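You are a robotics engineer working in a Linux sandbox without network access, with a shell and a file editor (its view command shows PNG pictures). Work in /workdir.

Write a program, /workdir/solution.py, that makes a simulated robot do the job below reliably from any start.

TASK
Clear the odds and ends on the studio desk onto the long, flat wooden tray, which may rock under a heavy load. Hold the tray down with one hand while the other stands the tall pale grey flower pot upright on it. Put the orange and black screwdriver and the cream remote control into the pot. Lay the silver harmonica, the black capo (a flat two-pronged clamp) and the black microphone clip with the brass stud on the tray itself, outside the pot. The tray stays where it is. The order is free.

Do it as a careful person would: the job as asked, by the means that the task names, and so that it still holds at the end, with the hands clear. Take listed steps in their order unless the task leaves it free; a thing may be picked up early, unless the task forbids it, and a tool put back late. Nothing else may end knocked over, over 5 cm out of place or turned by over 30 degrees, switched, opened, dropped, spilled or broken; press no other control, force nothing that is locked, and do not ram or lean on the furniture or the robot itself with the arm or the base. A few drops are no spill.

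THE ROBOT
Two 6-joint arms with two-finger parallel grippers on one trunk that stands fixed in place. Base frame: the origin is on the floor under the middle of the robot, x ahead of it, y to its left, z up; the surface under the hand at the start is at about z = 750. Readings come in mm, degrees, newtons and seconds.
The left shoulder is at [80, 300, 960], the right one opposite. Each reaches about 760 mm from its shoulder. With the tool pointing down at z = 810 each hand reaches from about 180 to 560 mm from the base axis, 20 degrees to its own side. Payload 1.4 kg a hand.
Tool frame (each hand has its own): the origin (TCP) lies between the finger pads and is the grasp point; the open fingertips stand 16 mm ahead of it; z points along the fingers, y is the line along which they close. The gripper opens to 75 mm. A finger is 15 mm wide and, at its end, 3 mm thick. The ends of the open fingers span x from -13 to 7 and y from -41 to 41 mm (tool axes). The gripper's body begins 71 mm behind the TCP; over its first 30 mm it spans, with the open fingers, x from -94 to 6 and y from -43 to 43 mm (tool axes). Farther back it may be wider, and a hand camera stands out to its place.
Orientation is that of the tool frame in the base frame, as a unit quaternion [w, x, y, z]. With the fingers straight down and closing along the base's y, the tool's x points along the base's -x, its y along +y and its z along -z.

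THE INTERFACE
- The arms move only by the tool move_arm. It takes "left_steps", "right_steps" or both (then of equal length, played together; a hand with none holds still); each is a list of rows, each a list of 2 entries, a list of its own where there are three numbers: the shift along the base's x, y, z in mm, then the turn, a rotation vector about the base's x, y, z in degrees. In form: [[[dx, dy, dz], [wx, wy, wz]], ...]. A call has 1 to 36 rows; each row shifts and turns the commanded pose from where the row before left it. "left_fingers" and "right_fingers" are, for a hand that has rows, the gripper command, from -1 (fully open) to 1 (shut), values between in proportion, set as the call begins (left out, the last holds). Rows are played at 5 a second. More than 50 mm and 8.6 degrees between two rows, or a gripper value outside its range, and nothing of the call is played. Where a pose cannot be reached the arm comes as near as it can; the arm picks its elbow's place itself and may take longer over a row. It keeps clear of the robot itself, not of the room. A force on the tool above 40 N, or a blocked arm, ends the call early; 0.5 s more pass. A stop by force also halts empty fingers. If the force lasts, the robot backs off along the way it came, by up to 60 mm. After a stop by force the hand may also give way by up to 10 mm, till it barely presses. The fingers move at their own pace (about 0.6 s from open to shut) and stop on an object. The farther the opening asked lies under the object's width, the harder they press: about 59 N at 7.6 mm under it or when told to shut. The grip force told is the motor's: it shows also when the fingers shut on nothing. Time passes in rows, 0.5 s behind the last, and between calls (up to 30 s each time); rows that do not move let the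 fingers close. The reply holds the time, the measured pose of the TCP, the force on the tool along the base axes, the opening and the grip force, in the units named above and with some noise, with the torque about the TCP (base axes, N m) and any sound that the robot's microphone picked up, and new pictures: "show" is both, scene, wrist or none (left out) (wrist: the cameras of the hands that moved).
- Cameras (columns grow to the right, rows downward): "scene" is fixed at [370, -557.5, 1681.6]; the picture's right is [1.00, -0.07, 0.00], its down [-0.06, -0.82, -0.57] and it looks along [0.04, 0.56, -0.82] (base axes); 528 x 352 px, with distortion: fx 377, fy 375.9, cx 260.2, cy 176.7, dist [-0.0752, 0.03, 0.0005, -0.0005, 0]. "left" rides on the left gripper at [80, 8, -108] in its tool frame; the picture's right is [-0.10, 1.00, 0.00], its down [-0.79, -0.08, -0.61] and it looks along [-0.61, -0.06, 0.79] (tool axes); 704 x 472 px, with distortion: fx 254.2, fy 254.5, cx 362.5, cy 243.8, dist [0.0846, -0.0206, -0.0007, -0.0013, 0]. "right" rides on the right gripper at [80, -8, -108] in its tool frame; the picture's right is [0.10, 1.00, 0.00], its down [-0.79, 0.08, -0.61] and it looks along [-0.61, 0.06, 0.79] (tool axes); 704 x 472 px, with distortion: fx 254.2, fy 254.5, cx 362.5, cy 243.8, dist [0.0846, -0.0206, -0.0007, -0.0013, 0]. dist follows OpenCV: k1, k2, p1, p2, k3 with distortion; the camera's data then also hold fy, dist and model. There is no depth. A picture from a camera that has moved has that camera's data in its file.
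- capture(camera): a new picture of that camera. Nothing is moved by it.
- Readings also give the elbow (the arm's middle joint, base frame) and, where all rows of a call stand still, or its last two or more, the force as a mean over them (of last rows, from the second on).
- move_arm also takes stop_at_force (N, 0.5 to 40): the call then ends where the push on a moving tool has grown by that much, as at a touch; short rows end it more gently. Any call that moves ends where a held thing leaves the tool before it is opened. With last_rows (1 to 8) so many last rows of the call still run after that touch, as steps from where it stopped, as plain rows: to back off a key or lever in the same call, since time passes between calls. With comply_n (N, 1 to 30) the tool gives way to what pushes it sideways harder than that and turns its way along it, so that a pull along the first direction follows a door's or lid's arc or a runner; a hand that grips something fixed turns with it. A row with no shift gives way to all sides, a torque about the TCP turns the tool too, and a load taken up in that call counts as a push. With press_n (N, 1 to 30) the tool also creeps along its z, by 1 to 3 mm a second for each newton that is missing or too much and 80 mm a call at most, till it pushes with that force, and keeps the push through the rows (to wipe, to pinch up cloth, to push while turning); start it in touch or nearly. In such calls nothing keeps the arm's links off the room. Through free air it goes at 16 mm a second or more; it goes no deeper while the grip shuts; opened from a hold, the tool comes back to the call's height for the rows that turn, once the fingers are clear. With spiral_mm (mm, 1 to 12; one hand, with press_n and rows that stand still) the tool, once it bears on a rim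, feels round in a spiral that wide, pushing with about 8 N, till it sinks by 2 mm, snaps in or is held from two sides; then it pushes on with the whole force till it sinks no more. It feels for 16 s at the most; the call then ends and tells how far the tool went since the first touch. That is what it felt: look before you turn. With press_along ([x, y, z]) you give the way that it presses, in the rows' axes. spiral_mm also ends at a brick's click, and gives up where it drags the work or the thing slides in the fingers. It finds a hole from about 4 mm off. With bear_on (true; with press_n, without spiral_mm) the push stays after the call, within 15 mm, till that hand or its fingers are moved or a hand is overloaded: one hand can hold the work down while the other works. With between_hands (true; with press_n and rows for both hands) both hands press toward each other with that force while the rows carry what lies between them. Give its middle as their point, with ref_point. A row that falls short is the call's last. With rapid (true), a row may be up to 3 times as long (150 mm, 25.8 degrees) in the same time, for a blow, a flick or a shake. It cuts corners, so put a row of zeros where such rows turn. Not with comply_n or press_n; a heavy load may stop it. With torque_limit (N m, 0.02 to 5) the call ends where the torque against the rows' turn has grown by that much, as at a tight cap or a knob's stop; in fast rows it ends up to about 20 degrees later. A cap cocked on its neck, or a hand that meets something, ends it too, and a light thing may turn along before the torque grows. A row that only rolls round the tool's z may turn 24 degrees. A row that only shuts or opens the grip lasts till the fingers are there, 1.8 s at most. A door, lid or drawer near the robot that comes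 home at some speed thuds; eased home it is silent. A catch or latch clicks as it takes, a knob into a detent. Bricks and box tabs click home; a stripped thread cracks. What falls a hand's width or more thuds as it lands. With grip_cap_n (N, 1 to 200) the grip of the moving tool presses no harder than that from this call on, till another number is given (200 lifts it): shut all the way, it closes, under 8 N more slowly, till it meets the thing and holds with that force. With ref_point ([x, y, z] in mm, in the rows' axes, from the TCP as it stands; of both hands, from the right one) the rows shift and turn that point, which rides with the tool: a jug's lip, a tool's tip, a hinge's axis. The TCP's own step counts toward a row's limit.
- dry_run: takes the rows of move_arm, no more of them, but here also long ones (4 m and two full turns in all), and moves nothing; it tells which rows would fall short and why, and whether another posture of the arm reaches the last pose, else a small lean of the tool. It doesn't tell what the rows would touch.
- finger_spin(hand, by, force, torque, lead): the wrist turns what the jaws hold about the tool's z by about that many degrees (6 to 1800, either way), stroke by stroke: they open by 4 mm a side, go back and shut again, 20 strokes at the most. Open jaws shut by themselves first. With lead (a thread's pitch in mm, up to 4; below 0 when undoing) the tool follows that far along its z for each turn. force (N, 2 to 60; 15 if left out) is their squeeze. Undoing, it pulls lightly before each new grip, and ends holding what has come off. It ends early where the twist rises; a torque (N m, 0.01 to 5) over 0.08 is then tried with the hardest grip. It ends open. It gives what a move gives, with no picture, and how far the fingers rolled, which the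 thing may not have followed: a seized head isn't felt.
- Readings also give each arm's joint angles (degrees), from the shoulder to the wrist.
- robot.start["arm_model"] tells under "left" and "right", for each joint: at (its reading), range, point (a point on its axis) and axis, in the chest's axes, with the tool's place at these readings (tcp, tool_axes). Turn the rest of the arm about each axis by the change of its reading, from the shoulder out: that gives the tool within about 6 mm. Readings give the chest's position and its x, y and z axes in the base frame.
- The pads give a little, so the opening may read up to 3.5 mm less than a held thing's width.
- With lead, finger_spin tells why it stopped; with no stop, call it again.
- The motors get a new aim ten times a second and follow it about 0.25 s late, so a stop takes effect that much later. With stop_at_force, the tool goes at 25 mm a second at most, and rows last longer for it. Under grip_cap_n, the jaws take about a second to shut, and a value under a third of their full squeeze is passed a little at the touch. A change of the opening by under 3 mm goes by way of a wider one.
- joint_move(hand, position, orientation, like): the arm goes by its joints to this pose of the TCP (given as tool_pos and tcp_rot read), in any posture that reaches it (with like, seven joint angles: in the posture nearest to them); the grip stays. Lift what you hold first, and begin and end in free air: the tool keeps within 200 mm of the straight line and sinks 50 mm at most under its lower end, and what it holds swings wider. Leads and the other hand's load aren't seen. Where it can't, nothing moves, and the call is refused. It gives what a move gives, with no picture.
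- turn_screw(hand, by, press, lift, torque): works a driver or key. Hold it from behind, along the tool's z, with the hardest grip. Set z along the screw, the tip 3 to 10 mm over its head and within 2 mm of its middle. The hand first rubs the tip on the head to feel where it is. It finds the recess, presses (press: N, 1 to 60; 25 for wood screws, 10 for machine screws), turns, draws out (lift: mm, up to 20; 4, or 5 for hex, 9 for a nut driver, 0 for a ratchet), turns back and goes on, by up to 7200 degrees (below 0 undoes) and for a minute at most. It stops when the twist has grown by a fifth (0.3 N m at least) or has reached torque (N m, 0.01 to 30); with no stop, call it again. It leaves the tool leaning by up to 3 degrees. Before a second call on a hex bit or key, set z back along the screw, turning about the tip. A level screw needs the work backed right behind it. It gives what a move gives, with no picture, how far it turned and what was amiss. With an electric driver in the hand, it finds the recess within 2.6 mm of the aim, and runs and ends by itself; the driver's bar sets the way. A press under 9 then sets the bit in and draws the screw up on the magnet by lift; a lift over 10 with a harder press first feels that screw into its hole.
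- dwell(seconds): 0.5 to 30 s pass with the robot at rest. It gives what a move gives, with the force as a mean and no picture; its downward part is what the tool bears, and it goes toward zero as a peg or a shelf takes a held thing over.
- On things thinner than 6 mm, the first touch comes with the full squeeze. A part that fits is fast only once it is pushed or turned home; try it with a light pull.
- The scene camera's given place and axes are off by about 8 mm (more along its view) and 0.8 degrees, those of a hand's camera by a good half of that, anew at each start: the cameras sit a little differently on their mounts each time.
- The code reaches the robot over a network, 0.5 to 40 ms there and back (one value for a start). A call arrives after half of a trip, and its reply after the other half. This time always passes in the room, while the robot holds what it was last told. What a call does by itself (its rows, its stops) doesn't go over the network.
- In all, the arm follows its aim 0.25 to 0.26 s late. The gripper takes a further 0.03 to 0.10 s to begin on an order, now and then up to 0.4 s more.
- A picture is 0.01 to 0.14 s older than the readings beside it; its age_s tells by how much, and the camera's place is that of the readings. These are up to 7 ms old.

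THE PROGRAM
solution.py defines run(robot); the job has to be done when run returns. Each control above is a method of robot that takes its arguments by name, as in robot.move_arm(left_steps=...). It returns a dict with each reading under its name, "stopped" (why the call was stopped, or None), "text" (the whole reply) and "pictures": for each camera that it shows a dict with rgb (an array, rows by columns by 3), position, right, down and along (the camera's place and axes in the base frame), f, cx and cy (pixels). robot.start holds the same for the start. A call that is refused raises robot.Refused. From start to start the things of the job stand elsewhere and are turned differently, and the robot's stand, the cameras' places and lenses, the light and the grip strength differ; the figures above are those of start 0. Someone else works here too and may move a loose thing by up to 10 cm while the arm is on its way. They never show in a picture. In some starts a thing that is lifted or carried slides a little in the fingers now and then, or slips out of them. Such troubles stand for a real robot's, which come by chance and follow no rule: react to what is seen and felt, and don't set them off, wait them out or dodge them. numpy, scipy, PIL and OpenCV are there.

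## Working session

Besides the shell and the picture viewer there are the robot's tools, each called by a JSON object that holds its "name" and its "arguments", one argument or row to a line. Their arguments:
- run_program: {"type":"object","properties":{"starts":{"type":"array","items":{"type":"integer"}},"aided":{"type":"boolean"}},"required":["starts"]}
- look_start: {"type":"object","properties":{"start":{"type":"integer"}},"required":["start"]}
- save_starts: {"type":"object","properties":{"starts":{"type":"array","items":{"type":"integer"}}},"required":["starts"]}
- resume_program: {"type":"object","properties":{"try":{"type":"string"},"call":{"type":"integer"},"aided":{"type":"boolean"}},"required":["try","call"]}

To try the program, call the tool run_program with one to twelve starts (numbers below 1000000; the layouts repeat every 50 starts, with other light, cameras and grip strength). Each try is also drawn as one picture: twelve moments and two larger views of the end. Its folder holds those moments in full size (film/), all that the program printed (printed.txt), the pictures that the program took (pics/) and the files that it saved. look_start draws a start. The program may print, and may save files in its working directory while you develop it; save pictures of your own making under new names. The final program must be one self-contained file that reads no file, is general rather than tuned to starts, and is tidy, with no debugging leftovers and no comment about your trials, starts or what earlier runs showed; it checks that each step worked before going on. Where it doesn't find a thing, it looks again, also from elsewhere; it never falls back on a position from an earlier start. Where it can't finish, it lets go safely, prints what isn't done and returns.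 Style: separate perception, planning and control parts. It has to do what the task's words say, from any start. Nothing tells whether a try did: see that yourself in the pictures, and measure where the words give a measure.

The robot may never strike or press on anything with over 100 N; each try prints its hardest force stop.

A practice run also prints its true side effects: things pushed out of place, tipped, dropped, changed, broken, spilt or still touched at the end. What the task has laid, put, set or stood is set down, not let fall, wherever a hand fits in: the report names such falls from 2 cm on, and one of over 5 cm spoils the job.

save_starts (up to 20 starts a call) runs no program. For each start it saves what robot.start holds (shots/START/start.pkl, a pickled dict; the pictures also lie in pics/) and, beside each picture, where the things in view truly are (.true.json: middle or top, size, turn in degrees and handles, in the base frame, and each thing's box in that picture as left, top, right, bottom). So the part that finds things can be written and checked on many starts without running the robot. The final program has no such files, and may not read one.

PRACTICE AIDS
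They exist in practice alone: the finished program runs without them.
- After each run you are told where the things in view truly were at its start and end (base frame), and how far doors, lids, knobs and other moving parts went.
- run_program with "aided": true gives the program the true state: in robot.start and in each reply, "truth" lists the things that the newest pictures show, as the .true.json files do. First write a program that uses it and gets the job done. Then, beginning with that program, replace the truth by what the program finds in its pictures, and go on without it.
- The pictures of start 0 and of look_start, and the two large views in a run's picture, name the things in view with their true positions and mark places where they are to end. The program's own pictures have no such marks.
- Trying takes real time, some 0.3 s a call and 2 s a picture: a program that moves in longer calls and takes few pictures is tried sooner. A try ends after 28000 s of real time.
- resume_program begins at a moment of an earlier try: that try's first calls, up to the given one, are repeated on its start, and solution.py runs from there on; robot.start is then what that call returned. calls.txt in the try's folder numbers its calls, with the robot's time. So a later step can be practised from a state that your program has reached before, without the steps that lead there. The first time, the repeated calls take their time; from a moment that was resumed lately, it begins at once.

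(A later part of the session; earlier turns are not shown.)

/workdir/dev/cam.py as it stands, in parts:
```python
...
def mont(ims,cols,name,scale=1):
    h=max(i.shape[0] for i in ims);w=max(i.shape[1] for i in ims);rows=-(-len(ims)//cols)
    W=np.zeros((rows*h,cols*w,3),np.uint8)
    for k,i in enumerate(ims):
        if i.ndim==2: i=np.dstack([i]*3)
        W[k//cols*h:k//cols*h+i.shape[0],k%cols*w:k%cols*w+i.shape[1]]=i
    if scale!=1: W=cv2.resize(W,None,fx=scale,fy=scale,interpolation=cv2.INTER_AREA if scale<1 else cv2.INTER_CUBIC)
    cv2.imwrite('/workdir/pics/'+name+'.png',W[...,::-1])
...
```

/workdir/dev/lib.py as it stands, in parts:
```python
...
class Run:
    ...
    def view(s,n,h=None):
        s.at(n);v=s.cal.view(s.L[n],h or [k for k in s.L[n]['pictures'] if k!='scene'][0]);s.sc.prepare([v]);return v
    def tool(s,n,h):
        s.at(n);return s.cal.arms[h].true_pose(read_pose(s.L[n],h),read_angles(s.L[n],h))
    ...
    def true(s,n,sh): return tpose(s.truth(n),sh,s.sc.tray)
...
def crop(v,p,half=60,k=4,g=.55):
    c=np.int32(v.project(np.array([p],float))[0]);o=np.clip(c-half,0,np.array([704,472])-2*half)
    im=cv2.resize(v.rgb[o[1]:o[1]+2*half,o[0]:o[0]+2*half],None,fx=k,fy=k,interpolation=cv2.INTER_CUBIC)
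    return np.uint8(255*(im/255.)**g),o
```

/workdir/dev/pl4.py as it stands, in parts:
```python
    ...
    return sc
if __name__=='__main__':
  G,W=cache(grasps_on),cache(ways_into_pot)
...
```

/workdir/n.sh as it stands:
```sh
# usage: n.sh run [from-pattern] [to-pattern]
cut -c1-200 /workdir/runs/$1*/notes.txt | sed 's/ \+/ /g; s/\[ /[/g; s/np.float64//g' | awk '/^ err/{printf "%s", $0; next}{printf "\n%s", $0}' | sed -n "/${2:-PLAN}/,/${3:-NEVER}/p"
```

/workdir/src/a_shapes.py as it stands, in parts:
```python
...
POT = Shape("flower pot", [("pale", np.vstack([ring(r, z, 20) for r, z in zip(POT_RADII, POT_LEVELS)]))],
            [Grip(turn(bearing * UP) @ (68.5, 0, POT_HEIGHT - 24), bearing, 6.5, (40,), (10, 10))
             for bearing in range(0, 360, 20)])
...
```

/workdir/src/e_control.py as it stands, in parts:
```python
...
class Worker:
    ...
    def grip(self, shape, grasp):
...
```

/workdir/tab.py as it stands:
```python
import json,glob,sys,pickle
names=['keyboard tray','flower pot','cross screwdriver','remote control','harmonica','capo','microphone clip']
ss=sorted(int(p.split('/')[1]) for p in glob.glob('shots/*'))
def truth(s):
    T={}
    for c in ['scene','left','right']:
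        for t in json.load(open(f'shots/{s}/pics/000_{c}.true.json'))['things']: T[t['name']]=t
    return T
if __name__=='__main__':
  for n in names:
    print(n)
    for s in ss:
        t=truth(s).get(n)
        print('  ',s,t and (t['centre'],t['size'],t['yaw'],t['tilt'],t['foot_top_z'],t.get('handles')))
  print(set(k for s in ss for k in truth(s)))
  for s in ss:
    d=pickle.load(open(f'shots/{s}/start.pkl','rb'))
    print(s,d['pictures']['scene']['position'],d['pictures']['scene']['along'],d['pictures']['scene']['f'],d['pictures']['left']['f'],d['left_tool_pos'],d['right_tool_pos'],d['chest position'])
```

{"name": "run_program", "arguments": {
  "starts": [1,2,4,5],
  "aided": true
}}

```text
start 1: the program ran to its end; ended at 357 s after 152 calls; force stops 0; side effects: none; picture: runs/013_start1/film.png
truly, at the start (base frame, mm): capo middle [574.0, -98.0, 756.0], turned -90.0 degrees; keyboard tray middle [450.0, -60.0, 757.0], turned -90.0 degrees; flower pot middle [620.0, -220.0, 843.0], turned -90.0 degrees; cross screwdriver middle [580.0, 50.0, 765.0], turned -90.0 degrees; remote control middle [374.0, -350.0, 755.0], turned 170.0 degrees; harmonica middle [389.0, 202.0, 760.0], turned 162.0 degrees; microphone clip middle [500.0, 202.0, 765.0], turned -90.0 degrees; fourth a mini keyboard key middle [426.0, 307.0, 767.0], turned to -0.0 degrees (shut 0.0, open 3.0); fourth b mini keyboard key middle [429.0, 288.0, 767.0], turned to -0.0 degrees (shut 0.0, open 3.0); fourth a sharp mini keyboard key middle [448.0, 297.0, 773.0], turned to -0.0 degrees (shut 0.0, open 3.0); fourth g mini keyboard key middle [426.0, 325.0, 767.0], turned to -0.0 degrees (shut 0.0, open 3.0); fourth g sharp mini keyboard key middle [449.0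, 315.0, 773.0], turned to -0.0 degrees (shut 0.0, open 3.0); fifth c mini keyboard key middle [431.0, 270.0, 767.0], turned to -0.0 degrees (shut 0.0, open 3.0); fourth f sharp mini keyboard key middle [450.0, 333.0, 773.0], turned to -0.0 degrees (shut 0.0, open 3.0); fourth f mini keyboard key middle [431.0, 344.0, 767.0], turned to -0.0 degrees (shut 0.0, open 3.0); fourth e mini keyboard key middle [431.0, 359.0, 767.0], turned to -0.0 degrees (shut 0.0, open 3.0)
truly, at the end (base frame, mm): capo middle [448.0, -223.0, 764.0], turned -93.0 degrees; keyboard tray middle [451.0, -60.0, 757.0], turned -90.0 degrees; flower pot middle [452.0, -103.0, 854.0], turned -89.0 degrees; cross screwdriver middle [452.0, -110.0, 865.0], turned 180.0 degrees; harmonica middle [462.0, 122.0, 768.0], turned 177.0 degrees; microphone clip middle [453.0, 51.0, 773.0], turned -91.0 degrees; fourth a mini keyboard key middle [426.0, 307.0, 767.0], turned to -0.0 degrees (shut 0.0, open 3.0); fourth b mini keyboard key middle [429.0, 288.0, 767.0], turned to -0.0 degrees (shut 0.0, open 3.0); fifth c mini keyboard key middle [431.0, 270.0, 767.0], turned to -0.0 degrees (shut 0.0, open 3.0); fourth g mini keyboard key middle [426.0, 325.0, 767.0], turned to -0.0 degrees (shut 0.0, open 3.0); fourth a sharp mini keyboard key middle [448.0, 297.0, 773.0], turned to -0.0 degrees (shut 0.0, open 3.0); fourth f mini keyboard key middle [431.0, 344.0, 767.0], turned to -0.0 degrees (shut 0.0, open 3.0); fourth g sharp mini keyboard key middle [449.0, 315.0, 773.0], turned to -0.0 degrees (shut 0.0, open 3.0); fourth e mini keyboard key middle [431.0, 359.0, 767.0], turned to -0.0 degrees (shut 0.0, open 3.0); fourth f sharp mini keyboard key middle [450.0, 333.0, 773.0], turned to -0.0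 degrees (shut 0.0, open 3.0); fourth d mini keyboard key middle [428.0, 379.0, 767.0], turned to -0.0 degrees (shut 0.0, open 3.0)
truly, parts that move: fourth a mini keyboard key turns from 0 (shut) to 3 (open) degrees: -0 at the start, -0 to -0 on the way, -0 at the end; fourth b mini keyboard key turns from 0 (shut) to 3 (open) degrees: -0 at the start, -0 to -0 on the way, -0 at the end; fourth a sharp mini keyboard key turns from 0 (shut) to 3 (open) degrees: -0 at the start, -0 to -0 on the way, -0 at the end; fourth g mini keyboard key turns from 0 (shut) to 3 (open) degrees: -0 at the start, -0 to -0 on the way, -0 at the end; fourth g sharp mini keyboard key turns from 0 (shut) to 3 (open) degrees: -0 at the start, -0 to -0 on the way, -0 at the end; fifth c mini keyboard key turns from 0 (shut) to 3 (open) degrees: -0 at the start, -0 to -0 on the way, -0 at the end; fourth f sharp mini keyboard key turns from 0 (shut) to 3 (open) degrees: -0 at the start, -0 to -0 on the way, -0 at the end; fourth f mini keyboard key turns from 0 (shut) to 3 (open) degrees: -0 at the start, -0 to -0 on the way, -0 at the end
Everything is on the tray.

start 2: the program ran to its end; ended at 339 s after 147 calls; force stops 0; side effects: none; picture: runs/013_start2/film.png
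truly, at the start (base frame, mm): capo middle [524.0, 2.0, 756.0], turned -90.0 degrees; keyboard tray middle [400.0, 40.0, 757.0], turned -90.0 degrees; flower pot middle [570.0, -120.0, 843.0], turned -90.0 degrees; cross screwdriver middle [530.0, 150.0, 765.0], turned -90.0 degrees; remote control middle [328.0, -377.0, 755.0], turned -171.0 degrees; harmonica middle [354.0, 311.0, 760.0], turned -174.0 degrees; microphone clip middle [459.0, 309.0, 765.0], turned 179.0 degrees; play key middle [421.0, -301.0, 779.0], slid to -0.0 (shut 0.0, open 3.0); record key middle [421.0, -329.0, 779.0], slid to -0.0 (shut 0.0, open 3.0); stop key middle [421.0, -273.0, 779.0], slid to -0.0 (shut 0.0, open 3.0); arm key middle [472.0, -301.0, 779.0], slid to -0.0 (shut 0.0, open 3.0); rewind key middle [472.0, -329.0, 779.0], slid to -0.0 (shut 0.0, open 3.0); solo key middle [472.0, -273.0, 779.0], slid to -0.0 (shut 0.0, open 3.0); fifth c mini keyboard key middle [381.0, 370.0, 767.0], turned to -0.0 degrees (shut 0.0, open 3.0); transport controller middle [465.0, -285.0, 763.0], turned -90.0 degrees; fourth a sharp mini keyboard key middle [398.0, 397.0, 773.0], turned to -0.0 degrees (shut 0.0, open 3.0)
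truly, at the end (base frame, mm): capo middle [413.0, -124.0, 764.0], turned -180.0 degrees; keyboard tray middle [400.0, 39.0, 757.0], turned -90.0 degrees; flower pot middle [402.0, 6.0, 851.0], turned -89.0 degrees; cross screwdriver middle [423.0, 11.0, 862.0], turned -179.0 degrees; harmonica middle [404.0, 221.0, 768.0], turned -175.0 degrees; microphone clip middle [399.0, 153.0, 773.0], turned -179.0 degrees; play key middle [421.0, -301.0, 779.0], slid to -0.0 (shut 0.0, open 3.0); stop key middle [421.0, -273.0, 779.0], slid to -0.0 (shut 0.0, open 3.0); record key middle [421.0, -329.0, 779.0], slid to -0.0 (shut 0.0, open 3.0); fifth c mini keyboard key middle [381.0, 370.0, 767.0], turned to -0.0 degrees (shut 0.0, open 3.0); fourth b mini keyboard key middle [379.0, 388.0, 767.0], turned to -0.0 degrees (shut 0.0, open 3.0); boom microphone middle [332.0, -467.0, 1113.0], turned to -0.0 degrees (shut -15.0, open 30.0); fourth a sharp mini keyboard key middle [398.0, 397.0, 773.0], turned to -0.0 degrees (shut 0.0, open 3.0); fourth a mini keyboard key middle [376.0, 407.0, 767.0], turned to -0.0 degrees (shut 0.0, open 3.0); fourth g sharp mini keyboard key middle [399.0, 415.0, 773.0], turned to -0.0 degrees (shut 0.0, open 3.0); fourth g mini keyboard key middle [376.0, 425.0, 767.0], turned to -0.0 degrees (shut 0.0, open 3.0)
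truly, parts that move: play key slides from 0 (shut) to 3 (open) mm: -0 at the start, -0 to -0 on the way, -0 at the end; record key slides from 0 (shut) to 3 (open) mm: -0 at the start, -0 to -0 on the way, -0 at the end; stop key slides from 0 (shut) to 3 (open) mm: -0 at the start, -0 to -0 on the way, -0 at the end; arm key slides from 0 (shut) to 3 (open) mm: -0 at the start, -0 to -0 on the way, -0 at the end; rewind key slides from 0 (shut) to 3 (open) mm: -0 at the start, -0 to -0 on the way, -0 at the end; solo key slides from 0 (shut) to 3 (open) mm: -0 at the start, -0 to -0 on the way, -0 at the end; fifth c mini keyboard key turns from 0 (shut) to 3 (open) degrees: -0 at the start, -0 to -0 on the way, -0 at the end; fourth a sharp mini keyboard key turns from 0 (shut) to 3 (open) degrees: -0 at the start, -0 to -0 on the way, -0 at the end
Everything is on the tray.

start 4: the program ran to its end; ended at 340 s after 145 calls; force stops 0; side effects: none; picture: runs/013_start4/film.png
truly, at the start (base frame, mm): capo middle [624.0, 2.0, 756.0], turned -90.0 degrees; keyboard tray middle [500.0, 40.0, 757.0], turned -90.0 degrees; flower pot middle [670.0, -120.0, 843.0], turned -90.0 degrees; cross screwdriver middle [630.0, 150.0, 765.0], turned -90.0 degrees; remote control middle [450.0, -255.0, 755.0], turned 4.0 degrees; harmonica middle [448.0, 293.0, 760.0], turned 178.0 degrees; microphone clip middle [550.0, 302.0, 765.0], turned -90.0 degrees; fifth c mini keyboard key middle [481.0, 370.0, 767.0], turned to -0.0 degrees (shut 0.0, open 3.0); play key middle [521.0, -301.0, 779.0], slid to -0.0 (shut 0.0, open 3.0); record key middle [521.0, -329.0, 779.0], slid to -0.0 (shut 0.0, open 3.0); stop key middle [521.0, -273.0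, 779.0], slid to -0.0 (shut 0.0, open 3.0); fourth b mini keyboard key middle [479.0, 388.0, 767.0], turned to -0.0 degrees (shut 0.0, open 3.0); fourth a mini keyboard key middle [476.0, 407.0, 767.0], turned to -0.0 degrees (shut 0.0, open 3.0); fourth a sharp mini keyboard key middle [498.0, 397.0, 773.0], turned to -0.0 degrees (shut 0.0, open 3.0); fourth g mini keyboard key middle [476.0, 425.0, 767.0], turned to -0.0 degrees (shut 0.0, open 3.0); fourth g sharp mini keyboard key middle [499.0, 415.0, 773.0], turned to -0.0 degrees (shut 0.0, open 3.0)
truly, at the end (base frame, mm): capo middle [499.0, -122.0, 764.0], turned -89.0 degrees; keyboard tray middle [501.0, 40.0, 757.0], turned -90.0 degrees; flower pot middle [503.0, 14.0, 854.0], turned -99.0 degrees; cross screwdriver middle [504.0, 12.0, 865.0], turned -170.0 degrees; harmonica middle [510.0, 220.0, 768.0], turned 180.0 degrees; microphone clip middle [502.0, 152.0, 773.0], turned -92.0 degrees; fifth c mini keyboard key middle [481.0, 370.0, 767.0], turned to -0.0 degrees (shut 0.0, open 3.0); fourth b mini keyboard key middle [479.0, 388.0, 767.0], turned to -0.0 degrees (shut 0.0, open 3.0); stop key middle [521.0, -273.0, 779.0], slid to -0.0 (shut 0.0, open 3.0); play key middle [521.0, -301.0, 779.0], slid to -0.0 (shut 0.0, open 3.0); fourth a mini keyboard key middle [476.0, 407.0, 767.0], turned to -0.0 degrees (shut 0.0, open 3.0); record key middle [521.0, -329.0, 779.0], slid to -0.0 (shut 0.0, open 3.0); sixth a piano key middle [356.0, -288.0, 668.0], turned to -0.0 degrees (shut 0.0, open 4.0); sixth g piano key middle [356.0, -265.0, 668.0], turned to -0.0 degrees (shut 0.0, open 4.0); boom microphone middle [460.0, -472.0, 1114.0], turned to -0.0 degrees (shut -15.0, open 30.0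); third d piano key middle [356.0, 300.0, 668.0], turned to -0.0 degrees (shut 0.0, open 4.0)
truly, parts that move: fifth c mini keyboard key turns from 0 (shut) to 3 (open) degrees: -0 at the start, -0 to -0 on the way, -0 at the end; play key slides from 0 (shut) to 3 (open) mm: -0 at the start, -0 to -0 on the way, -0 at the end; record key slides from 0 (shut) to 3 (open) mm: -0 at the start, -0 to -0 on the way, -0 at the end; stop key slides from 0 (shut) to 3 (open) mm: -0 at the start, -0 to -0 on the way, -0 at the end; fourth b mini keyboard key turns from 0 (shut) to 3 (open) degrees: -0 at the start, -0 to -0 on the way, -0 at the end; fourth a mini keyboard key turns from 0 (shut) to 3 (open) degrees: -0 at the start, -0 to -0 on the way, -0 at the end; fourth a sharp mini keyboard key turns from 0 (shut) to 3 (open) degrees: -0 at the start, -0 to -0 on the way, -0 at the end; fourth g mini keyboard key turns from 0 (shut) to 3 (open) degrees: -0 at the start, -0 to -0 on the way, -0 at the end
Everything is on the tray.

start 5: the program ran to its end; ended at 374 s after 155 calls; force stops 0; side effects: none; picture: runs/013_start5/film.png
truly, at the start (base frame, mm): capo middle [574.0, -48.0, 756.0], turned -90.0 degrees; keyboard tray middle [450.0, -10.0, 757.0], turned -90.0 degrees; flower pot middle [620.0, -170.0, 843.0], turned -90.0 degrees; cross screwdriver middle [580.0, 100.0, 765.0], turned -90.0 degrees; remote control middle [378.0, -395.0, 755.0], turned 6.0 degrees; harmonica middle [385.0, 269.0, 760.0], turned -90.0 degrees; microphone clip middle [500.0, 252.0, 765.0], turned -90.0 degrees; fifth c mini keyboard key middle [431.0, 320.0, 767.0], turned to -0.0 degrees (shut 0.0, open 3.0); fourth b mini keyboard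 key middle [429.0, 338.0, 767.0], turned to -0.0 degrees (shut 0.0, open 3.0); stop key middle [471.0, -323.0, 779.0], slid to -0.0 (shut 0.0, open 3.0); fourth a sharp mini keyboard key middle [448.0, 347.0, 773.0], turned to -0.0 degrees (shut 0.0, open 3.0); fourth a mini keyboard key middle [426.0, 357.0, 767.0], turned to -0.0 degrees (shut 0.0, open 3.0); play key middle [471.0, -351.0, 779.0], slid to -0.0 (shut 0.0, open 3.0); fourth g sharp mini keyboard key middle [449.0, 365.0, 773.0], turned to -0.0 degrees (shut 0.0, open 3.0); fourth g mini keyboard key middle [426.0, 375.0, 767.0], turned to -0.0 degrees (shut 0.0, open 3.0); fourth f sharp mini keyboard key middle [450.0, 383.0, 773.0], turned to -0.0 degrees (shut 0.0, open 3.0)
truly, at the end (base frame, mm): capo middle [450.0, -173.0, 764.0], turned -88.0 degrees; keyboard tray middle [450.0, -10.0, 757.0], turned -90.0 degrees; flower pot middle [454.0, -40.0, 854.0], turned -92.0 degrees; cross screwdriver middle [483.0, -40.0, 865.0], turned 179.0 degrees; harmonica middle [457.0, 169.0, 768.0], turned -1.0 degrees; microphone clip middle [448.0, 110.0, 773.0], turned -91.0 degrees; fifth c mini keyboard key middle [431.0, 320.0, 767.0], turned to -0.0 degrees (shut 0.0, open 3.0); fourth b mini keyboard key middle [429.0, 338.0, 767.0], turned to -0.0 degrees (shut 0.0, open 3.0); fourth a mini keyboard key middle [426.0, 357.0, 767.0], turned to -0.0 degrees (shut 0.0, open 3.0); fourth a sharp mini keyboard key middle [448.0, 347.0, 773.0], turned to -0.0 degrees (shut 0.0, open 3.0); fourth g mini keyboard key middle [426.0, 375.0, 767.0], turned to -0.0 degrees (shut 0.0, open 3.0); fourth g sharp mini keyboard key middle [449.0, 365.0, 773.0], turned to -0.0 degrees (shut 0.0, open 3.0);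 fourth f mini keyboard key middle [431.0, 394.0, 767.0], turned to -0.0 degrees (shut 0.0, open 3.0); fourth f sharp mini keyboard key middle [450.0, 383.0, 773.0], turned to -0.0 degrees (shut 0.0, open 3.0); stop key middle [471.0, -323.0, 779.0], slid to -0.0 (shut 0.0, open 3.0); fourth e mini keyboard key middle [431.0, 409.0, 767.0], turned to -0.0 degrees (shut 0.0, open 3.0)
truly, parts that move: fifth c mini keyboard key turns from 0 (shut) to 3 (open) degrees: -0 at the start, -0 to -0 on the way, -0 at the end; fourth b mini keyboard key turns from 0 (shut) to 3 (open) degrees: -0 at the start, -0 to -0 on the way, -0 at the end; stop key slides from 0 (shut) to 3 (open) mm: -0 at the start, -0 to -0 on the way, -0 at the end; fourth a sharp mini keyboard key turns from 0 (shut) to 3 (open) degrees: -0 at the start, -0 to -0 on the way, -0 at the end; fourth a mini keyboard key turns from 0 (shut) to 3 (open) degrees: -0 at the start, -0 to -0 on the way, -0 at the end; play key slides from 0 (shut) to 3 (open) mm: -0 at the start, -0 to -0 on the way, -0 at the end; fourth g sharp mini keyboard key turns from 0 (shut) to 3 (open) degrees: -0 at the start, -0 to -0 on the way, -0 at the end; fourth g mini keyboard key turns from 0 (shut) to 3 (open) degrees: -0 at the start, -0 to -0 on the way, -0 at the end
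Everything is on the tray.
```

```bash
cd /workdir; for s in 1 4 5; do echo "== $s"; sh n.sh 013_start$s "PLAN flower" "PLAN remote" | sed 's/left_still pressing with=6//' | grep -v "follow" | cut -c1-150 | sed -n '1p;/fingers.: 1.0/,$p' | grep -v " l n"; done
```

```text
== 1
PLAN flower pot c0.8 right grip12 op40 [580.7 -266.1 921.9] z [0.43, -0.25, -0.87] -> [30. 13. 8.] [422. -140.4 925.9] [0.43, -0.25, -0.87]
 #79 t185 r n5 {'fingers': 1.0} [586.1 -267.6 914.8] F [6.25, 1.32, 1.13] w 7.9 50.3 
 #80 t186 r n5 [585.9 -267.5 919.1] F [13.1, 2.6, -2.6] w 7.8 50.0  err [-0.1 0.1 4.3] 0.4
 #81 t188 r n7 [582.5 -269.6 961.1] F [-8.2, -1.3, -9.5] w 7.8 50.3  err [-2. -1.3 -4.2] 0.9
 #82 t190 r n1 [582.5 -269.6 961.1] F [-7.7, -1.24, -9.3] w 7.8 49.8 pic 
 peek true-model [-4.4 -3.7 0.3] yaw -89 tilt 4 1 foot 785.0 791 @ 82
 #83 t195 r n23 [423.1 -141.1 960.1] F [8.0, 4.3, -4.9] w 7.8 50.1  err [1.1 -0.7 -0.7] 0.8
 #84 t196 r n4 [421.1 -140.7 942. ] F [4.7, 2.9, -4.9] w 7.8 50.1  err [-0.8 -0.3 1.1] 0.3
 #85 t200 r n17 [417. -144. 930.8] F [2.5, 1.3, 6.2] w 7.8 49.9  err [-5. -3.6 4.9] 1.3
 #86 t201 r n2 [417.9 -144.8 930. ] F [1.2, 0.7, 6.0] w 7.8 50.1 
 #87 t202 r n1 [418. -144.9 930. ] F [1.48, 0.47, 6.56] w 7.8 50.4 pic 
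 peek true-model [-7.7 -3. 1.5] yaw -89 tilt 4 1 foot 756.0 760 @ 87
 #88 t205 r n5 {'fingers': 0.04} [418.2 -145.6 930.3] F [-0.2, 0.02, -0.2] w 35.7 0.0 
 #89 t206 r n6 [427. -135.4 974.4] F [-4.8, -3.7, -1.9] w 35.7 0.2  err [5. 5. -6.5] 1.9
 #90 t208 r n1 [427. -135.4 974.4] F [-3.03, -3.13, -1.24] w 35.7 0.1 pic 
 #95 t220 r n12 [281.2 -290.6 960.9] F [3.0, 1.4, 2.5] w 35.7 0.0  err [1.2 -0.6 0.9] 0.4
 #96 t222 r n5 {'fingers': -1.0} [281. -290.9 960.9] F [2.75, 1.0, 1.04] w 74.6 0.0 
 #98 t224 r n1 [280.9 -291. 960.9] F [2.47, 1.1, 0.95] w 74.6 0.0 pic 
 seen flower pot [451.3 -97.3 762. ] 0 q0.66 off [2.4 -0.5 5. ] 88 tilt 3 @ 98
 #100 t227 r n1 [280.8 -291. 960.8] F [2.17, 1.02, 0.67] w 74.6 0.0 pic 
PLAN remote control c11.9 right grip0 op54 [383.2 -303.6 765.9] z [-0.03, -0.17, -0.98] -> [44. 12. 97.] [471.3 -97.3 890.8] [0.71, 0.0, -0.71]
== 4
PLAN flower pot c1.7 right grip7 op40 [607.5 -90.1 918.6] z [0.45, 0.54, -0.71] -> [30. 13. 8.] [450.5 41.9 924.6] [0.45, 0.54, -0.71]
 #76 t181 r n5 {'fingers': 1.0} [610.3 -93.5 922.5] F [2.46, 0.99, 3.0] w 8.3 54.2 
 #77 t182 r n5 [613.3 -94.4 926. ] F [-12.3, -2.8, -6.8] w 8.6 53.2  err [2.9 -1. 3.5] 1.0
 #78 t184 r n6 [600.9 -87.7 962.5] F [-8.8, -3.8, -9.1] w 8.6 54.0  err [-5.1 2.4 -2.5] 1.4
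 #79 t185 r n1 [600.9 -87.7 962.6] F [-7.69, -2.49, -8.73] w 8.6 54.2 pic 
 peek true-model [-11.6 -1.2 -12. ] yaw 81 tilt 6 1 foot 772.0 793 @ 79
 #80 t190 r n22 [447.9 43.9 953.5] F [7.8, 4.7, -5.1] w 8.6 53.9  err [-2.6 2. -6. ] 1.4
 #81 t191 r n3 [450.9 43.6 944.7] F [0.2, 1.1, -5.2] w 8.6 53.7  err [0.3 1.8 5.2] 0.4
 #82 t196 r n21 [451. 43.4 939.9] F [-0.7, -0.1, 5.8] w 8.1 53.5  err [0.5 1.5 15.3] 1.7
 #83 t197 r n1 [451.2 43.3 939.9] F [-1.6, -0.29, 6.96] w 8.1 54.0 pic 
 peek true-model [-14.4 -3.7 -10.7] yaw 80 tilt 4 2 foot 756.0 772 @ 83
 #84 t199 r n5 {'fingers': 0.04} [450.2 41. 928.6] F [-0.58, 0.27, 3.27] w 36.1 0.1 
 #85 t201 r n6 [450.5 39.5 969.6] F [-0.9, -0.6, -2.4] w 36.1 0.0  err [-0. -2.4 -9.9] 1.0
 #86 t202 r n1 [450.5 39.6 969.8] F [-0.24, 0.22, -2.35] w 36.1 0.1 pic 
 #91 t216 r n20 [281.1 -290. 964.2] F [3.0, 0.7, 1.2] w 36.1 0.1  err [1.1 0. 4.2] 0.4
 #92 t217 r n5 {'fingers': -1.0} [278.5 -290.3 964.4] F [0.55, 0.28, -0.09] w 75.1 0.0 
 #94 t220 r n1 [278.5 -290.4 964.4] F [0.91, 0.26, -0.03] w 75.1 0.0 pic 
 seen flower pot [499.8 9.9 762. ] 0 q0.49 off [4.2 2.5 6. ] -80 tilt 3 @ 94
 #96 t222 r n1 [278.5 -290.3 964.4] F [0.64, 0.46, 0.35] w 75.1 0.1 pic 
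PLAN remote control c10.1 right grip0 op54 [440.9 -220. 765.9] z [0.01, -0.17, -0.98] -> [21. 14. 97.] [519.1 15.1 890.8] [0.68, 0.18, -0.71]
== 5
PLAN flower pot c0.7 right grip7 op40 [540.6 -143. 919.9] z [0.32, 0.38, -0.87] -> [30. 13. 8.] [398.1 6.5 925.9] [0.32, 0.38, -0.87]
 #79 t188 r n5 {'fingers': 1.0} [542.1 -145. 919.1] F [-2.23, -0.15, 0.26] w 8.3 50.4 
 #80 t190 r n5 [544.7 -143.8 920.9] F [-11.8, -2.9, -9.6] w 8.2 49.9  err [2.6 1.1 1.8] 1.0
 #81 t192 r n7 [539.2 -145.1 963. ] F [-6.5, -0.2, -8.7] w 8.4 49.9  err [-2.9 -0.5 -1.9] 1.0
 #82 t193 r n1 [539.3 -145.1 963. ] F [-6.59, -1.3, -8.78] w 8.4 49.9 pic 
 peek true-model [-7.1 0.7 -4.5] yaw 89 tilt 3 1 foot 784.0 793 @ 82
 #83 t198 r n22 [397.9 7.8 959.1] F [9.1, 6.6, -3.5] w 8.4 50.3  err [-0.2 1.2 -1.8] 0.6
 #84 t199 r n4 [397.9 5.8 941. ] F [5.1, 3.5, -5.5] w 8.4 50.1  err [-0.2 -0.8 0.2] 0.2
 #85 t203 r n16 [393.7 4.8 935.8] F [1.7, 1.6, 7.4] w 8.4 50.0  err [-4.4 -1.7 9.9] 0.4
 #86 t204 r n1 [393.7 4.8 935.9] F [2.21, 1.55, 7.42] w 8.4 49.7 pic 
 peek true-model [-6.2 -0.8 -5.1] yaw 89 tilt 2 0 foot 759.0 767 @ 86
 #87 t206 r n5 {'fingers': 0.04} [394.1 4.7 936.5] F [-0.21, -0.15, -0.2] w 36.4 0.0 
 #88 t208 r n5 [401.5 8.2 971.5] F [-4.1, -3.8, -2.8] w 36.4 0.1  err [3.4 1.6 -9.4] 0.8
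 #89 t209 r n1 [401.6 8.3 971.6] F [-3.72, -3.06, -1.85] w 36.4 0.1 pic 
 #94 t223 r n20 [279.9 -288.8 960.2] F [-2.1, 0.0, -0.8] w 36.4 0.2  err [-0.1 1.2 0.2] 0.6
 #95 t224 r n5 {'fingers': -1.0} [279.9 -289.8 959.8] F [-2.66, 1.07, -1.05] w 75.0 0.1 
 #97 t227 r n1 [280. -289.8 959.9] F [-2.6, 0.78, -1.04] w 75.0 0.1 pic 
 seen flower pot [447.2 -34.6 761. ] 0 q0.60 off [2.4 -0.8 4. ] -89 tilt 3 @ 97
 #99 t229 r n1 [280.1 -289.9 959.9] F [-2.5, 1.06, -1.01] w 75.0 0.0 pic 
PLAN remote control c4.4 right grip1 op54 [370.3 -345.1 766.2] z [0.06, -0.5, -0.87] -> [31. 26. 88.] [467.2 -34.6 886.2] [0.64, 0.0, -0.77]
```

```bash
cd /workdir && sh n.sh 013_start5 "PLAN remote" | cut -c1-150; cd dev; cat > w3.py <<'E'
from lib import *
import re
def potviews(run):
    R=Run(run);out=[]
    txt=open(R.dir+'/notes.txt').read()
    for n,r in enumerate(R.L):
        if n>60 and r.get('pictures'):
            h=list(r['pictures'])[0];P=R.tool(n,h)
            if P.p[2]>970 and r[h+'_width']>70 and abs(P.p[1])<200: out.append((n,h))
    return R,out
if __name__=='__main__':
  ims=[]
  for run in sys.argv[1:]:
    R,o=potviews(run)
    for n,h in o[:2]:
        v=R.view(n,h);P=R.true(n,POT);im,_=crop(v,P.p+[0,0,120],150,1.2,1);cv2.putText(im,f'{run} {n}',(5,20),0,.6,(0,255,0),1);ims.append(im)
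  mont(ims,4,'a',1)
E
python w3.py 013_start1 013_start2 013_start4 013_start5
```

```text
PLAN remote control c4.4 right grip1 op54 [370.3 -345.1 766.2] z [0.06, -0.5, -0.87] -> [31. 26. 88.] [467.2 -34.6 886.2] [0.64, 0.0, -0.77]
 #100 t231 r n5 {'fingers': -0.44} [280.1 -290.2 959.9] F [-1.16, 0.79, -0.47] w 54.4 0.2 
 #101 t238 r n28 [370.5 -344.6 823.2] F [0.12, -0.72, 1.89] w 54.4 0.1 pic  err [0.2 0.6 2. ] 0.9
 follow remote control 1 q0.90
 follow flower pot 160 q0.10
 seen remote control [376.4 -389. 750. ] 97 q0.90 off [1. 1.2 0. ] 0 tilt 0 @ 101
 #102 t241 r n3 [371. -344.1 806.1] F [0.06, -0.13, 1.75] w 54.4 0.1 pic  err [0.3 0.3 -0.2] 0.3
 follow remote control 1 q0.90
 follow flower pot 172 q0.10
 seen remote control [377.1 -388.6 750. ] 97 q0.90 off [1.7 1.6 0. ] 0 tilt 0 @ 102
 #103 t242 r n3 [371.8 -344.1 792.2] F [-3.0, -2.1, 1.8] w 54.4 0.0  err [-0. -0.1 -0. ] 0.6
 #104 t243 r n3 [372.4 -344.4 779.1] F [1.2, 0.8, 2.0] w 54.4 0.1  err [0.6 -0.5 0.8] 0.3
 #105 t244 r n4 [370.7 -344.1 768.5] F [-3.4, -0.8, 5.8] w 54.0 0.1  err [-1.2 -0.2 3.2] 0.5
 #106 t246 r n5 {'fingers': 1.0} [365.6 -345.7 769.2] F [-3.1, -0.67, 5.2] w 33.3 50.4 
 #107 t248 r n7 [376.9 -342.6 807. ] F [1.7, 1.7, -3.0] w 33.3 49.2  err [5. 1.4 -6.2] 1.1
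 #108 t249 r n1 [377. -342.6 807. ] F [0.33, 0.8, -2.6] w 33.3 50.0 pic 
 peek true-model [-0.2 -1. -3.1] yaw 2 tilt 2 1 foot 784.0 790 @ 108
 #109 t257 r n39 [434. -109.3 1070.2] F [-3.1, -4.9, -5.6] w 33.2 49.9 
 #110 t258 r n39 [467.1 -34.5 1075.3] F [-5.1, -6.1, -7.5] w 33.2 50.2  err [-0.1 0.1 -2.9] 0.8
 #111 t260 l n1 [280.9 289.5 960.7] F [1.67, -0.13, 0.69] w 74.5 0.1 pic 
 follow flower pot 7 q0.51
 #112 t262 r n12 [466.7 -34.6 938.2] F [0.2, -0.4, 1.3] w 33.2 50.4  err [-0.4 -0. 2.1] 0.4
 #113 t265 r n11 {'t_force': 6.0} [466.9 -34.9 887.8] F [0.5, 1.8, 1.6] w 33.2 49.4  err [-0.2 -0.3 1.6] 0.2
 #114 t266 r n1 [466.9 -35.1 887.7] F [-0.45, 0.71, 1.27] w 33.2 49.8 pic 
 peek true-model [-3.2 -0.3 -3.6] yaw 1 tilt 71 70 foot 784.0 789 @ 114
 #115 t268 r n5 {'fingers': -0.21} [467.5 -35. 887. ] F [0.01, 0.84, 1.31] w 45.2 0.1 
 #116 t273 r n20 [468. -34.5 1079.5] F [-7.5, -7.9, -7.8] w 45.2 0.1  err [0.9 0.1 1.3] 0.4
 #117 t278 r n24 [430.2 -71.5 993.9] F [5.3, 3.1, 1.8] w 45.2 0.0  err [1.6 0.3 -0.5] 0.7
 #118 t281 r n5 {'fingers': -1.0} [429.8 -70.9 993.6] F [-0.12, 0.01, 0.12] w 75.3 0.0 
 #119 t282 r n1 [429.8 -70.9 993.6] F [0.09, -0.14, 0.09] w 75.3 0.1 pic 
 #120 t283 l n1 [280.8 289.6 960.8] F [1.33, -0.18, -0.17] w 74.5 0.0 pic 
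 #121 t284 r n1 [429.8 -70.9 993.6] F [0.13, 0.04, 0.33] w 75.3 0.0 pic 
 follow flower pot 2 q0.66
PLAN screwdriver c0.9 left grip0 op54 [567.1 178.9 769.9] z [-0.0, -0.17, -0.98] -> [31. 34. 122.] [467.2 -34.6 943.7] [0.94, 0.0, -0.34]
 #122 t288 r n16 [279.2 -289.7 962.3] F [4.8, -0.6, 1.9] w 75.3 0.0  err [-0.8 0.3 2.3] 0.8
 #123 t290 l n5 {'fingers': -0.44} [281.5 289.5 960.6] F [1.55, 0.05, 0.84] w 53.5 0.0 
 #124 t295 l n18 [567.8 179.7 826.4] F [-12.29, 1.92, -0.25] w 53.5 0.1 pic  err [0.7 0.8 1.5] 0.5
 follow flower pot 145 q0.24
 follow harmonica 2 q0.64
 seen screwdriver [569.4 109.1 750. ] -89 q0.86 off [1.2 0.7 0. ] 0 tilt 0 @ 124
 #125 t297 l n3 [563.3 179.6 801.8] F [6.65, 0.2, 0.93] w 53.5 0.1 pic  err [-4.6 0.8 -8.1] 1.3
 follow flower pot 141 q0.17
 follow harmonica 3 q0.60
 seen screwdriver [570.1 108. 750. ] -89 q0.87 off [1.9 -0.5 0. ] 0 tilt 0 @ 125
 #126 t298 l n2 [568.2 177.8 797.9] F [-11.2, 2.0, -0.5] w 53.5 0.0  err [-0.8 0. 2. ] 0.3
 #127 t300 l n4 [570.5 177.6 787.6] F [-2.3, 0.9, 0.4] w 53.5 0.1  err [1.5 -0.2 5.7] 0.4
 #128 t301 l n5 [568.9 177.5 767.6] F [-6.8, 0.6, 1.9] w 53.5 0.1  err [-0.1 -0.3 -1.3] 0.3
 #129 t303 l n5 {'fingers': 1.0} [567.6 177.2 767.3] F [-8.06, 0.91, 1.31] w 32.4 50.2 
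 #130 t305 l n8 [568.7 179.4 810.1] F [-4.7, 0.7, -2.8] w 32.4 50.1  err [-0.3 1.7 -6.8] 1.3
 #131 t306 l n1 [569. 179.5 810.4] F [1.68, 0.0, -3.0] w 32.4 50.3 pic 
 peek true-model [-2. 0.6 -0.5] yaw 1 tilt 2 1 foot 787.0 790 @ 131
 #132 t315 l n44 [480.1 98.3 1088. ] F [5.1, -2.9, 2.4] w 32.4 50.3 
 #133 t317 l n44 [468.1 -36.9 1148.9] F [-4.9, 8.2, -6.4] w 32.4 50.3  err [0.9 -2.3 1.2] 2.3
 #134 t318 r n1 [278.5 -290.5 962.1] F [2.07, 0.36, 0.52] w 75.3 0.0 pic 
 follow flower pot 8 q0.48
 #135 t322 l n13 [467. -32.4 994.9] F [-0.7, -1.1, 2.7] w 32.4 50.3  err [-0.2 2.2 1.2] 0.4
 #136 t324 l n11 {'t_force': 6.0} [466.1 -33.6 943.4] F [-1.3, 0.3, 2.2] w 32.4 49.7  err [-1. 1. -0.2] 0.6
 #137 t325 l n1 [466.1 -33.6 943.4] F [-0.15, 0.29, 1.45] w 32.4 50.0 pic 
 peek true-model [-3.7 -0.8 -1.1] yaw 4 tilt 80 80 foot 770.0 775 @ 137
 #138 t327 l n5 {'fingers': -0.17} [466.1 -33.5 943.7] F [-0.9, 1.39, 1.17] w 43.9 0.0 
 #139 t332 l n21 [470.8 -34.5 1151.4] F [-0.6, 2.1, -1.3] w 43.9 0.0  err [3.6 0.1 3.7] 1.3
 #140 t337 l n23 [279.5 289.8 961.1] F [5.5, -1.7, 1.7] w 43.9 0.2  err [-0.5 -0.2 1.1] 0.1
 #141 t339 l n5 {'fingers': -1.0} [279.2 289.7 961.6] F [3.53, -0.65, 1.1] w 74.6 0.1 
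 #142 t343 r n14 [400.7 -80.5 1028.9] F [1.6, 1.3, 0.6] w 75.3 0.1  err [2.5 -1.9 -0.8] 0.5
 #143 t344 r n1 [401.3 -80.2 1028.8] F [-0.32, -0.9, 0.07] w 75.3 0.1 pic 
 #144 t348 r n14 [278.2 -288.7 961.1] F [5.6, 1.8, 1.9] w 75.3 0.0  err [-1.8 1.3 1.1] 0.4
 #145 t351 l n14 [406.6 79.5 900.7] F [1.8, 0.9, -0.3] w 74.6 0.1  err [0.2 -0.5 -1.4] 0.2
 #146 t352 l n1 [406.6 79.3 900.7] F [-1.99, 1.57, 0.18] w 74.6 0.0 pic 
 #147 t356 l n14 [276.7 289.4 960.4] F [-1.1, 0.5, -0.4] w 74.6 0.0  err [-3.3 -0.6 0.4] 0.1
 #148 t357 l n1 [276.8 289.6 960.4] F [1.41, -0.5, 0.14] w 74.6 0.0 pic 
 #149 t358 r n1 [277.7 -288.8 960.3] F [2.49, 1.02, 0.93] w 75.3 0.1 pic 
 follow flower pot 1 q0.58
 seen harmonica [441.7 167.7 758. ] 0 q0.40 off [-2.3 -7.5 0. ] 0 tilt 0 @ 149
search harmonica
 #150 t362 l n12 [458.2 171.3 909.8] F [-10.2, 3.9, -2.5] w 74.6 0.0  err [0.6 1.5 0.1] 0.6
 #151 t363 l n1 [457.7 171.4 910. ] F [-7.63, 2.78, -2.09] w 74.6 0.0 pic 
 fits [(array([443., 175.]), -179, 0.72), (array([434., 338.]), -6, 0.37), (array([409., 362.]), -78, 0.26), (array([624., 112.]), 91, 0.31)]
 seen harmonica [443.3 174.7 758. ] -179 q0.72 off [-0.6 -0.5 0. ] 1 tilt 0 @ 151
 seen microphone clip [434.7 113.8 758. ] -91 q0.51 off [-1.3 -2.3 0. ] -1 tilt 0 @ 151
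 seen capo [443.1 -164.2 758. ] -87 q0.00 off [-0.1 2.7 0. ] 0 tilt 0 @ 151
search capo
 #152 t366 l n12 [281.9 289.1 960.2] F [4.3, -1.4, 1.5] w 74.6 0.0  err [1.9 -0.9 0.2] 0.5
 #153 t369 r n11 [455.9 -198.1 905.9] F [-10.2, -1.2, -1.5] w 75.3 0.2  err [-0.5 -0. -0.3] 0.8
 #154 t370 r n1 [456.1 -198.2 906. ] F [-6.5, -1.11, -1.3] w 75.3 0.0 pic 
 fits [(array([441., -164.]), -86, 0.72), (array([456., -307.]), -120, 0.15), (array([491., -294.]), 172, 0.07)]
 seen capo [440.9 -163.9 758. ] -86 q0.72 off [-2.4 3. 0. ] 1 tilt 0 @ 154
 #155 t374 r n11 [281.5 -288.5 959.9] F [5.9, 0.5, 1.9] w 75.3 0.0  err [1.5 1.5 -0.1] 0.6
NoneType: None
 cpu 62
```

View /workdir/pics/a.png

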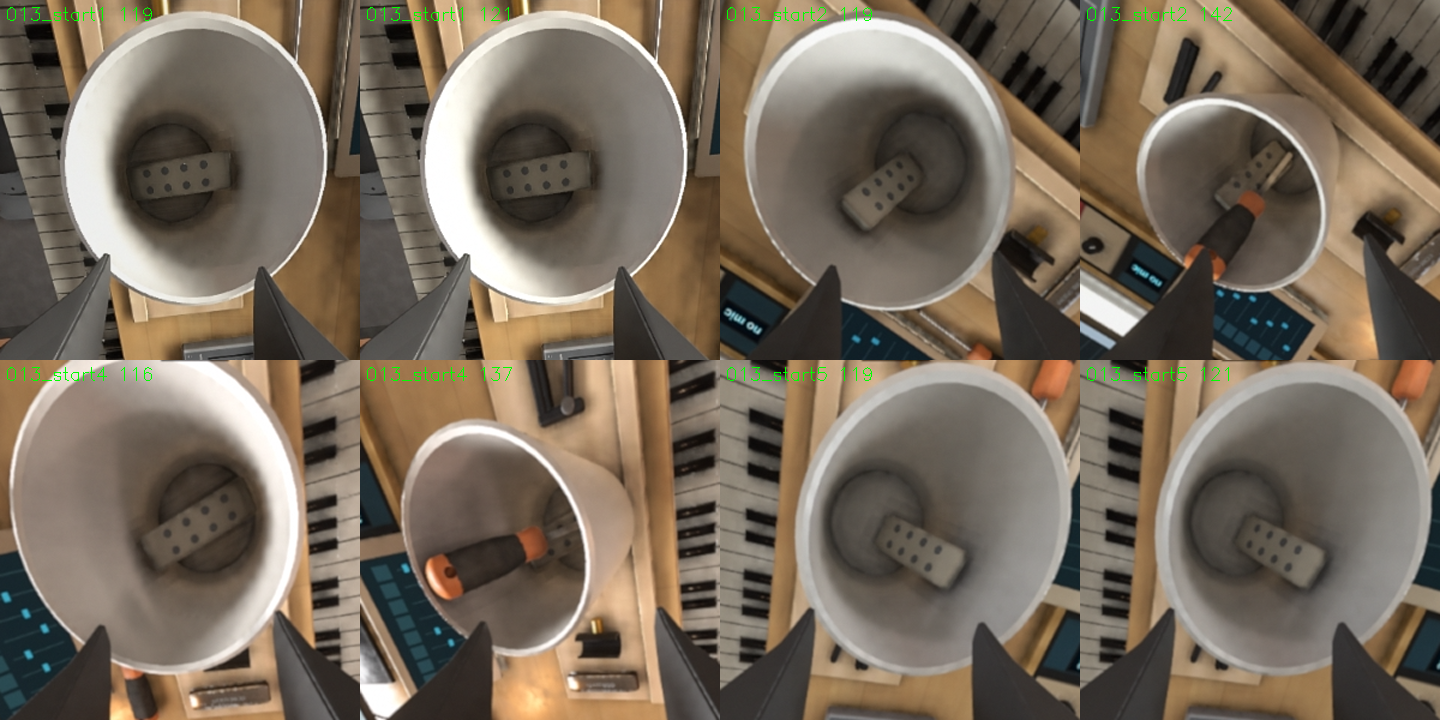

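```bash
cd /workdir && cat > s.sh <<'E'
# compact summary of a run's notes
for d in /workdir/runs/$1*; do echo "== $(basename $d)"; python - "$d" <<'P'
import sys,re
out=''
for l in open(sys.argv[1]+'/notes.txt'):
    l=re.sub(' +',' ',l.strip()).replace('[ ','[').replace('np.float64','')
    m=re.match(r'seen (\w{4}).*? \[(.*?)\] (-?\d+) q([\d.]+)(?: off \[(.*?)\] (-?\d+) tilt (\d+))?',l)
    if m:
        out+=f' {m[1]}:{m[4][1:]}'
        if m[5]:
            o=[float(x) for x in m[5].split()]
            if max(map(abs,o[:2]))>3.5: out+=f'({o[0]:.0f},{o[1]:.0f})'
            if int(m[7])>1: out+=f't{m[7]}'
    elif l.startswith('PLAN'):
        m=re.match(r'PLAN (\w{4}).*? c([\d.]+) (\w)\w+ grip(\d+) op(\d+).*?z (\[.*?\]) -> (\[.*?\])',l)
        out+='\n '+(f'{m[1]} c{m[2]} {m[3]}{m[4]}/{m[5]} z{m[6]} ->{m[7]}'.replace(', ',' ').replace('. ',' ').replace('0.','.') if m else l)
    elif l.startswith('peek'):
        m=re.match(r'peek true-model \[(.*?)\] yaw (-?\d+) tilt (\d+) (\d+)',l);o=[round(float(x)) for x in m[1].split()]
        if max(map(abs,o))>5 or abs(int(m[3])-int(m[4]))>3: out+=f' PK{o}t{int(m[3])-int(m[4])}'.replace(', ',',')
    elif l.startswith(('TROUBLE','search','NO ROUTE','inpot','pot place','Traceback')) or 'Error' in l: out+=' <'+l[:90]+'>'
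    elif l.startswith('#') and ('stopped' in l or 'sound' in l or 'heard' in l): out+=' <'+l.split()[0]+' '+re.sub(r'.*?(stopped|sound|heard)',r'\1',l,1)[:100]+'>'
print(out)
P
done
E
sh s.sh 013; python -c "
from tab import truth
print(truth(5)['remote control'])"
```

```text
== 013_start1
 flow:.76 scre:.70 remo:.83 harm:.84 capo:.59 micr:.57 <pot place 30.0 55 [1, 8, 1]>
 harm c3.0 l0/48 z[.17 -.05 -.98] ->[-180 11 8.] harm:.68 harm:.60 harm:.49(4,-2)
 micr c5.2 l1/73 z[.0 .0 -1.0] ->[-110 -1 8.] micr:.77 micr:.74 micr:.79(-1,-5)
 capo c7.3 r0/75 z[.64 .0 -.77] ->[160 -1 8.] capo:.44 capo:.47
 capo c8.6 r0/75 z[.64 -.03 -.77] ->[160 -1 8.] capo:.47 capo:.52(6,-0) PK[-6,-2,-3]t0 PK[-6,-3,0]t0 capo:.45 <pot place 30.0 34 [1, 8, 1]>
 flow c.8 r12/40 z[.43 -.25 -.87] ->[30 13 8.] flow:.66 flow:.62 PK[-8,-3,2]t3 flow:.66t3
 remo c11.9 r0/54 z[-.03 -.17 -.98] ->[44 12 97.] remo:.89 remo:.86
 scre c1.0 l0/54 z[.0 -.34 -.94] ->[50 26 124.] scre:.84 scre:.83 <#136 stopped in row 5 (left hand): the force on the tool changed by as much as was asked; the commanded p> harm:.47(9,-5) micr:.58 capo:.19(-6,-2) <search capo> capo:.68(-4,2)
== 013_start2
 flow:.79 scre:.74 remo:.83 harm:.82 capo:.79 micr:.64 <pot place 30.0 56 [0, 3, 1]>
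 harm c3.0 l0/48 z[.0 .0 -1.0] ->[-180 11 8.] harm:.67(6,1) harm:.57(7,1) PK[-7,-1,1]t0 PK[-8,0,2]t0 harm:.64(12,-1)
 micr c4.3 l0/70 z[.0 .0 -1.0] ->[-110 -1 8.] micr:.67 micr:.66 micr:.78
 capo c7.1 l0/75 z[.64 .0 -.77] ->[170 11 8.] capo:.59 capo:.58(7,-0) PK[-7,1,-5]t0 PK[0,9,-4]t0 capo:.82(1,-11) <pot place 30.0 53 [0, 3, 1]>
 flow c.3 r8/40 z[.12 .32 -.94] ->[30 13 8.] flow:.70 flow:.71 flow:.72
 remo c3.2 r0/54 z[.07 -.49 -.87] ->[33 25 88.] remo:.87 remo:.87 PK[1,4,-6]t1
 scre c.9 l0/54 z[-.0 -.17 -.98] ->[33 32 122.] scre:.66(-1,-15)
 scre c2.7 l0/54 z[.0 .0 -1.0] ->[33 27 123.] scre:.84
 scre c2.7 l0/54 z[.0 .0 -1.0] ->[33 27 123.] scre:.83 scre:.83 harm:.71 micr:.62 capo:.64
== 013_start4
 flow:.76 scre:.71 remo:.83 harm:.77 capo:.74 micr:.57 <pot place 30.0 54 [2, 9, 2]>
 harm c4.0 l0/48 z[-.0 -.09 -1.0] ->[-180 11 8.] harm:.75 harm:.71 PK[-2,-2,1]t5 PK[-2,-1,2]t5 harm:.79
 micr c5.2 l1/73 z[.0 .0 -1.0] ->[-110 -1 8.] micr:.73 micr:.72 micr:.58
 capo c7.1 r0/75 z[.64 .0 -.77] ->[160 -1 8.] capo:.59 capo:.67 capo:.53(2,4) <pot place 30.0 31 [2, 9, 2]>
 flow c1.7 r7/40 z[.45 .54 -.71] ->[30 13 8.] flow:.60 flow:.56 PK[-12,-1,-12]t5 PK[-14,-4,-11]t2 flow:.49(4,2)t3
 remo c1.1 r0/54 z[.01 -.17 -.98] ->[21 14 97.] remo:.87 remo:.86 <#109 stopped in row 2 (right hand): the force on the tool changed by as much as was asked; the commanded >
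 scre c2.4 l0/54 z[.16 -.18 -.97] ->[20 33 122.] scre:.86 scre:.86 <#131 stopped in row 9 (left hand): the force on the tool changed by as much as was asked; the commanded p> harm:.67 micr:.76 capo:.00(3,4) <search capo> capo:.70
== 013_start5
 flow:.56(19,24) scre:.80 remo:.89 harm:.78 capo:.81 micr:.76 flow:.56 <pot place 30.0 55 [1, 4, 1]>
 harm c3.3 l0/48 z[.0 .0 -1.0] ->[-180 11 8.] harm:.81 harm:.81 harm:.77
 micr c5.2 l1/73 z[.0 .0 -1.0] ->[-120 -1 8.] micr:.74 micr:.75 micr:.38 <search microphone clip> micr:.75
 capo c6.5 r0/75 z[.34 .01 -.94] ->[160 -1 8.] capo:.78 capo:.80(4,-0) capo:.73 <pot place 30.0 33 [1, 4, 1]>
 flow c.7 r7/40 z[.32 .38 -.87] ->[30 13 8.] flow:.68 flow:.70 PK[-7,1,-4]t2 PK[-6,-1,-5]t2 flow:.60t3
 remo c4.4 r1/54 z[.06 -.5 -.87] ->[31 26 88.] remo:.90 remo:.90
 scre c.9 l0/54 z[-.0 -.17 -.98] ->[31 34 122.] scre:.86 scre:.87 harm:.40(-2,-8) <search harmonica> harm:.72 micr:.51 capo:.00 <search capo> capo:.72
{'name': 'remote control', 'centre': [378.0, -395.0, 755.0], 'size': [34.0, 110.0, 11.0], 'yaw': 6.0, 'tilt': 0, 'foot_top_z': [750.0, 761.0], 'box': [172, 86, 325, 139]}<stdin>:19: DeprecationWarning: 'count' is passed as positional argument
<stdin>:19: DeprecationWarning: 'count' is passed as positional argument
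```

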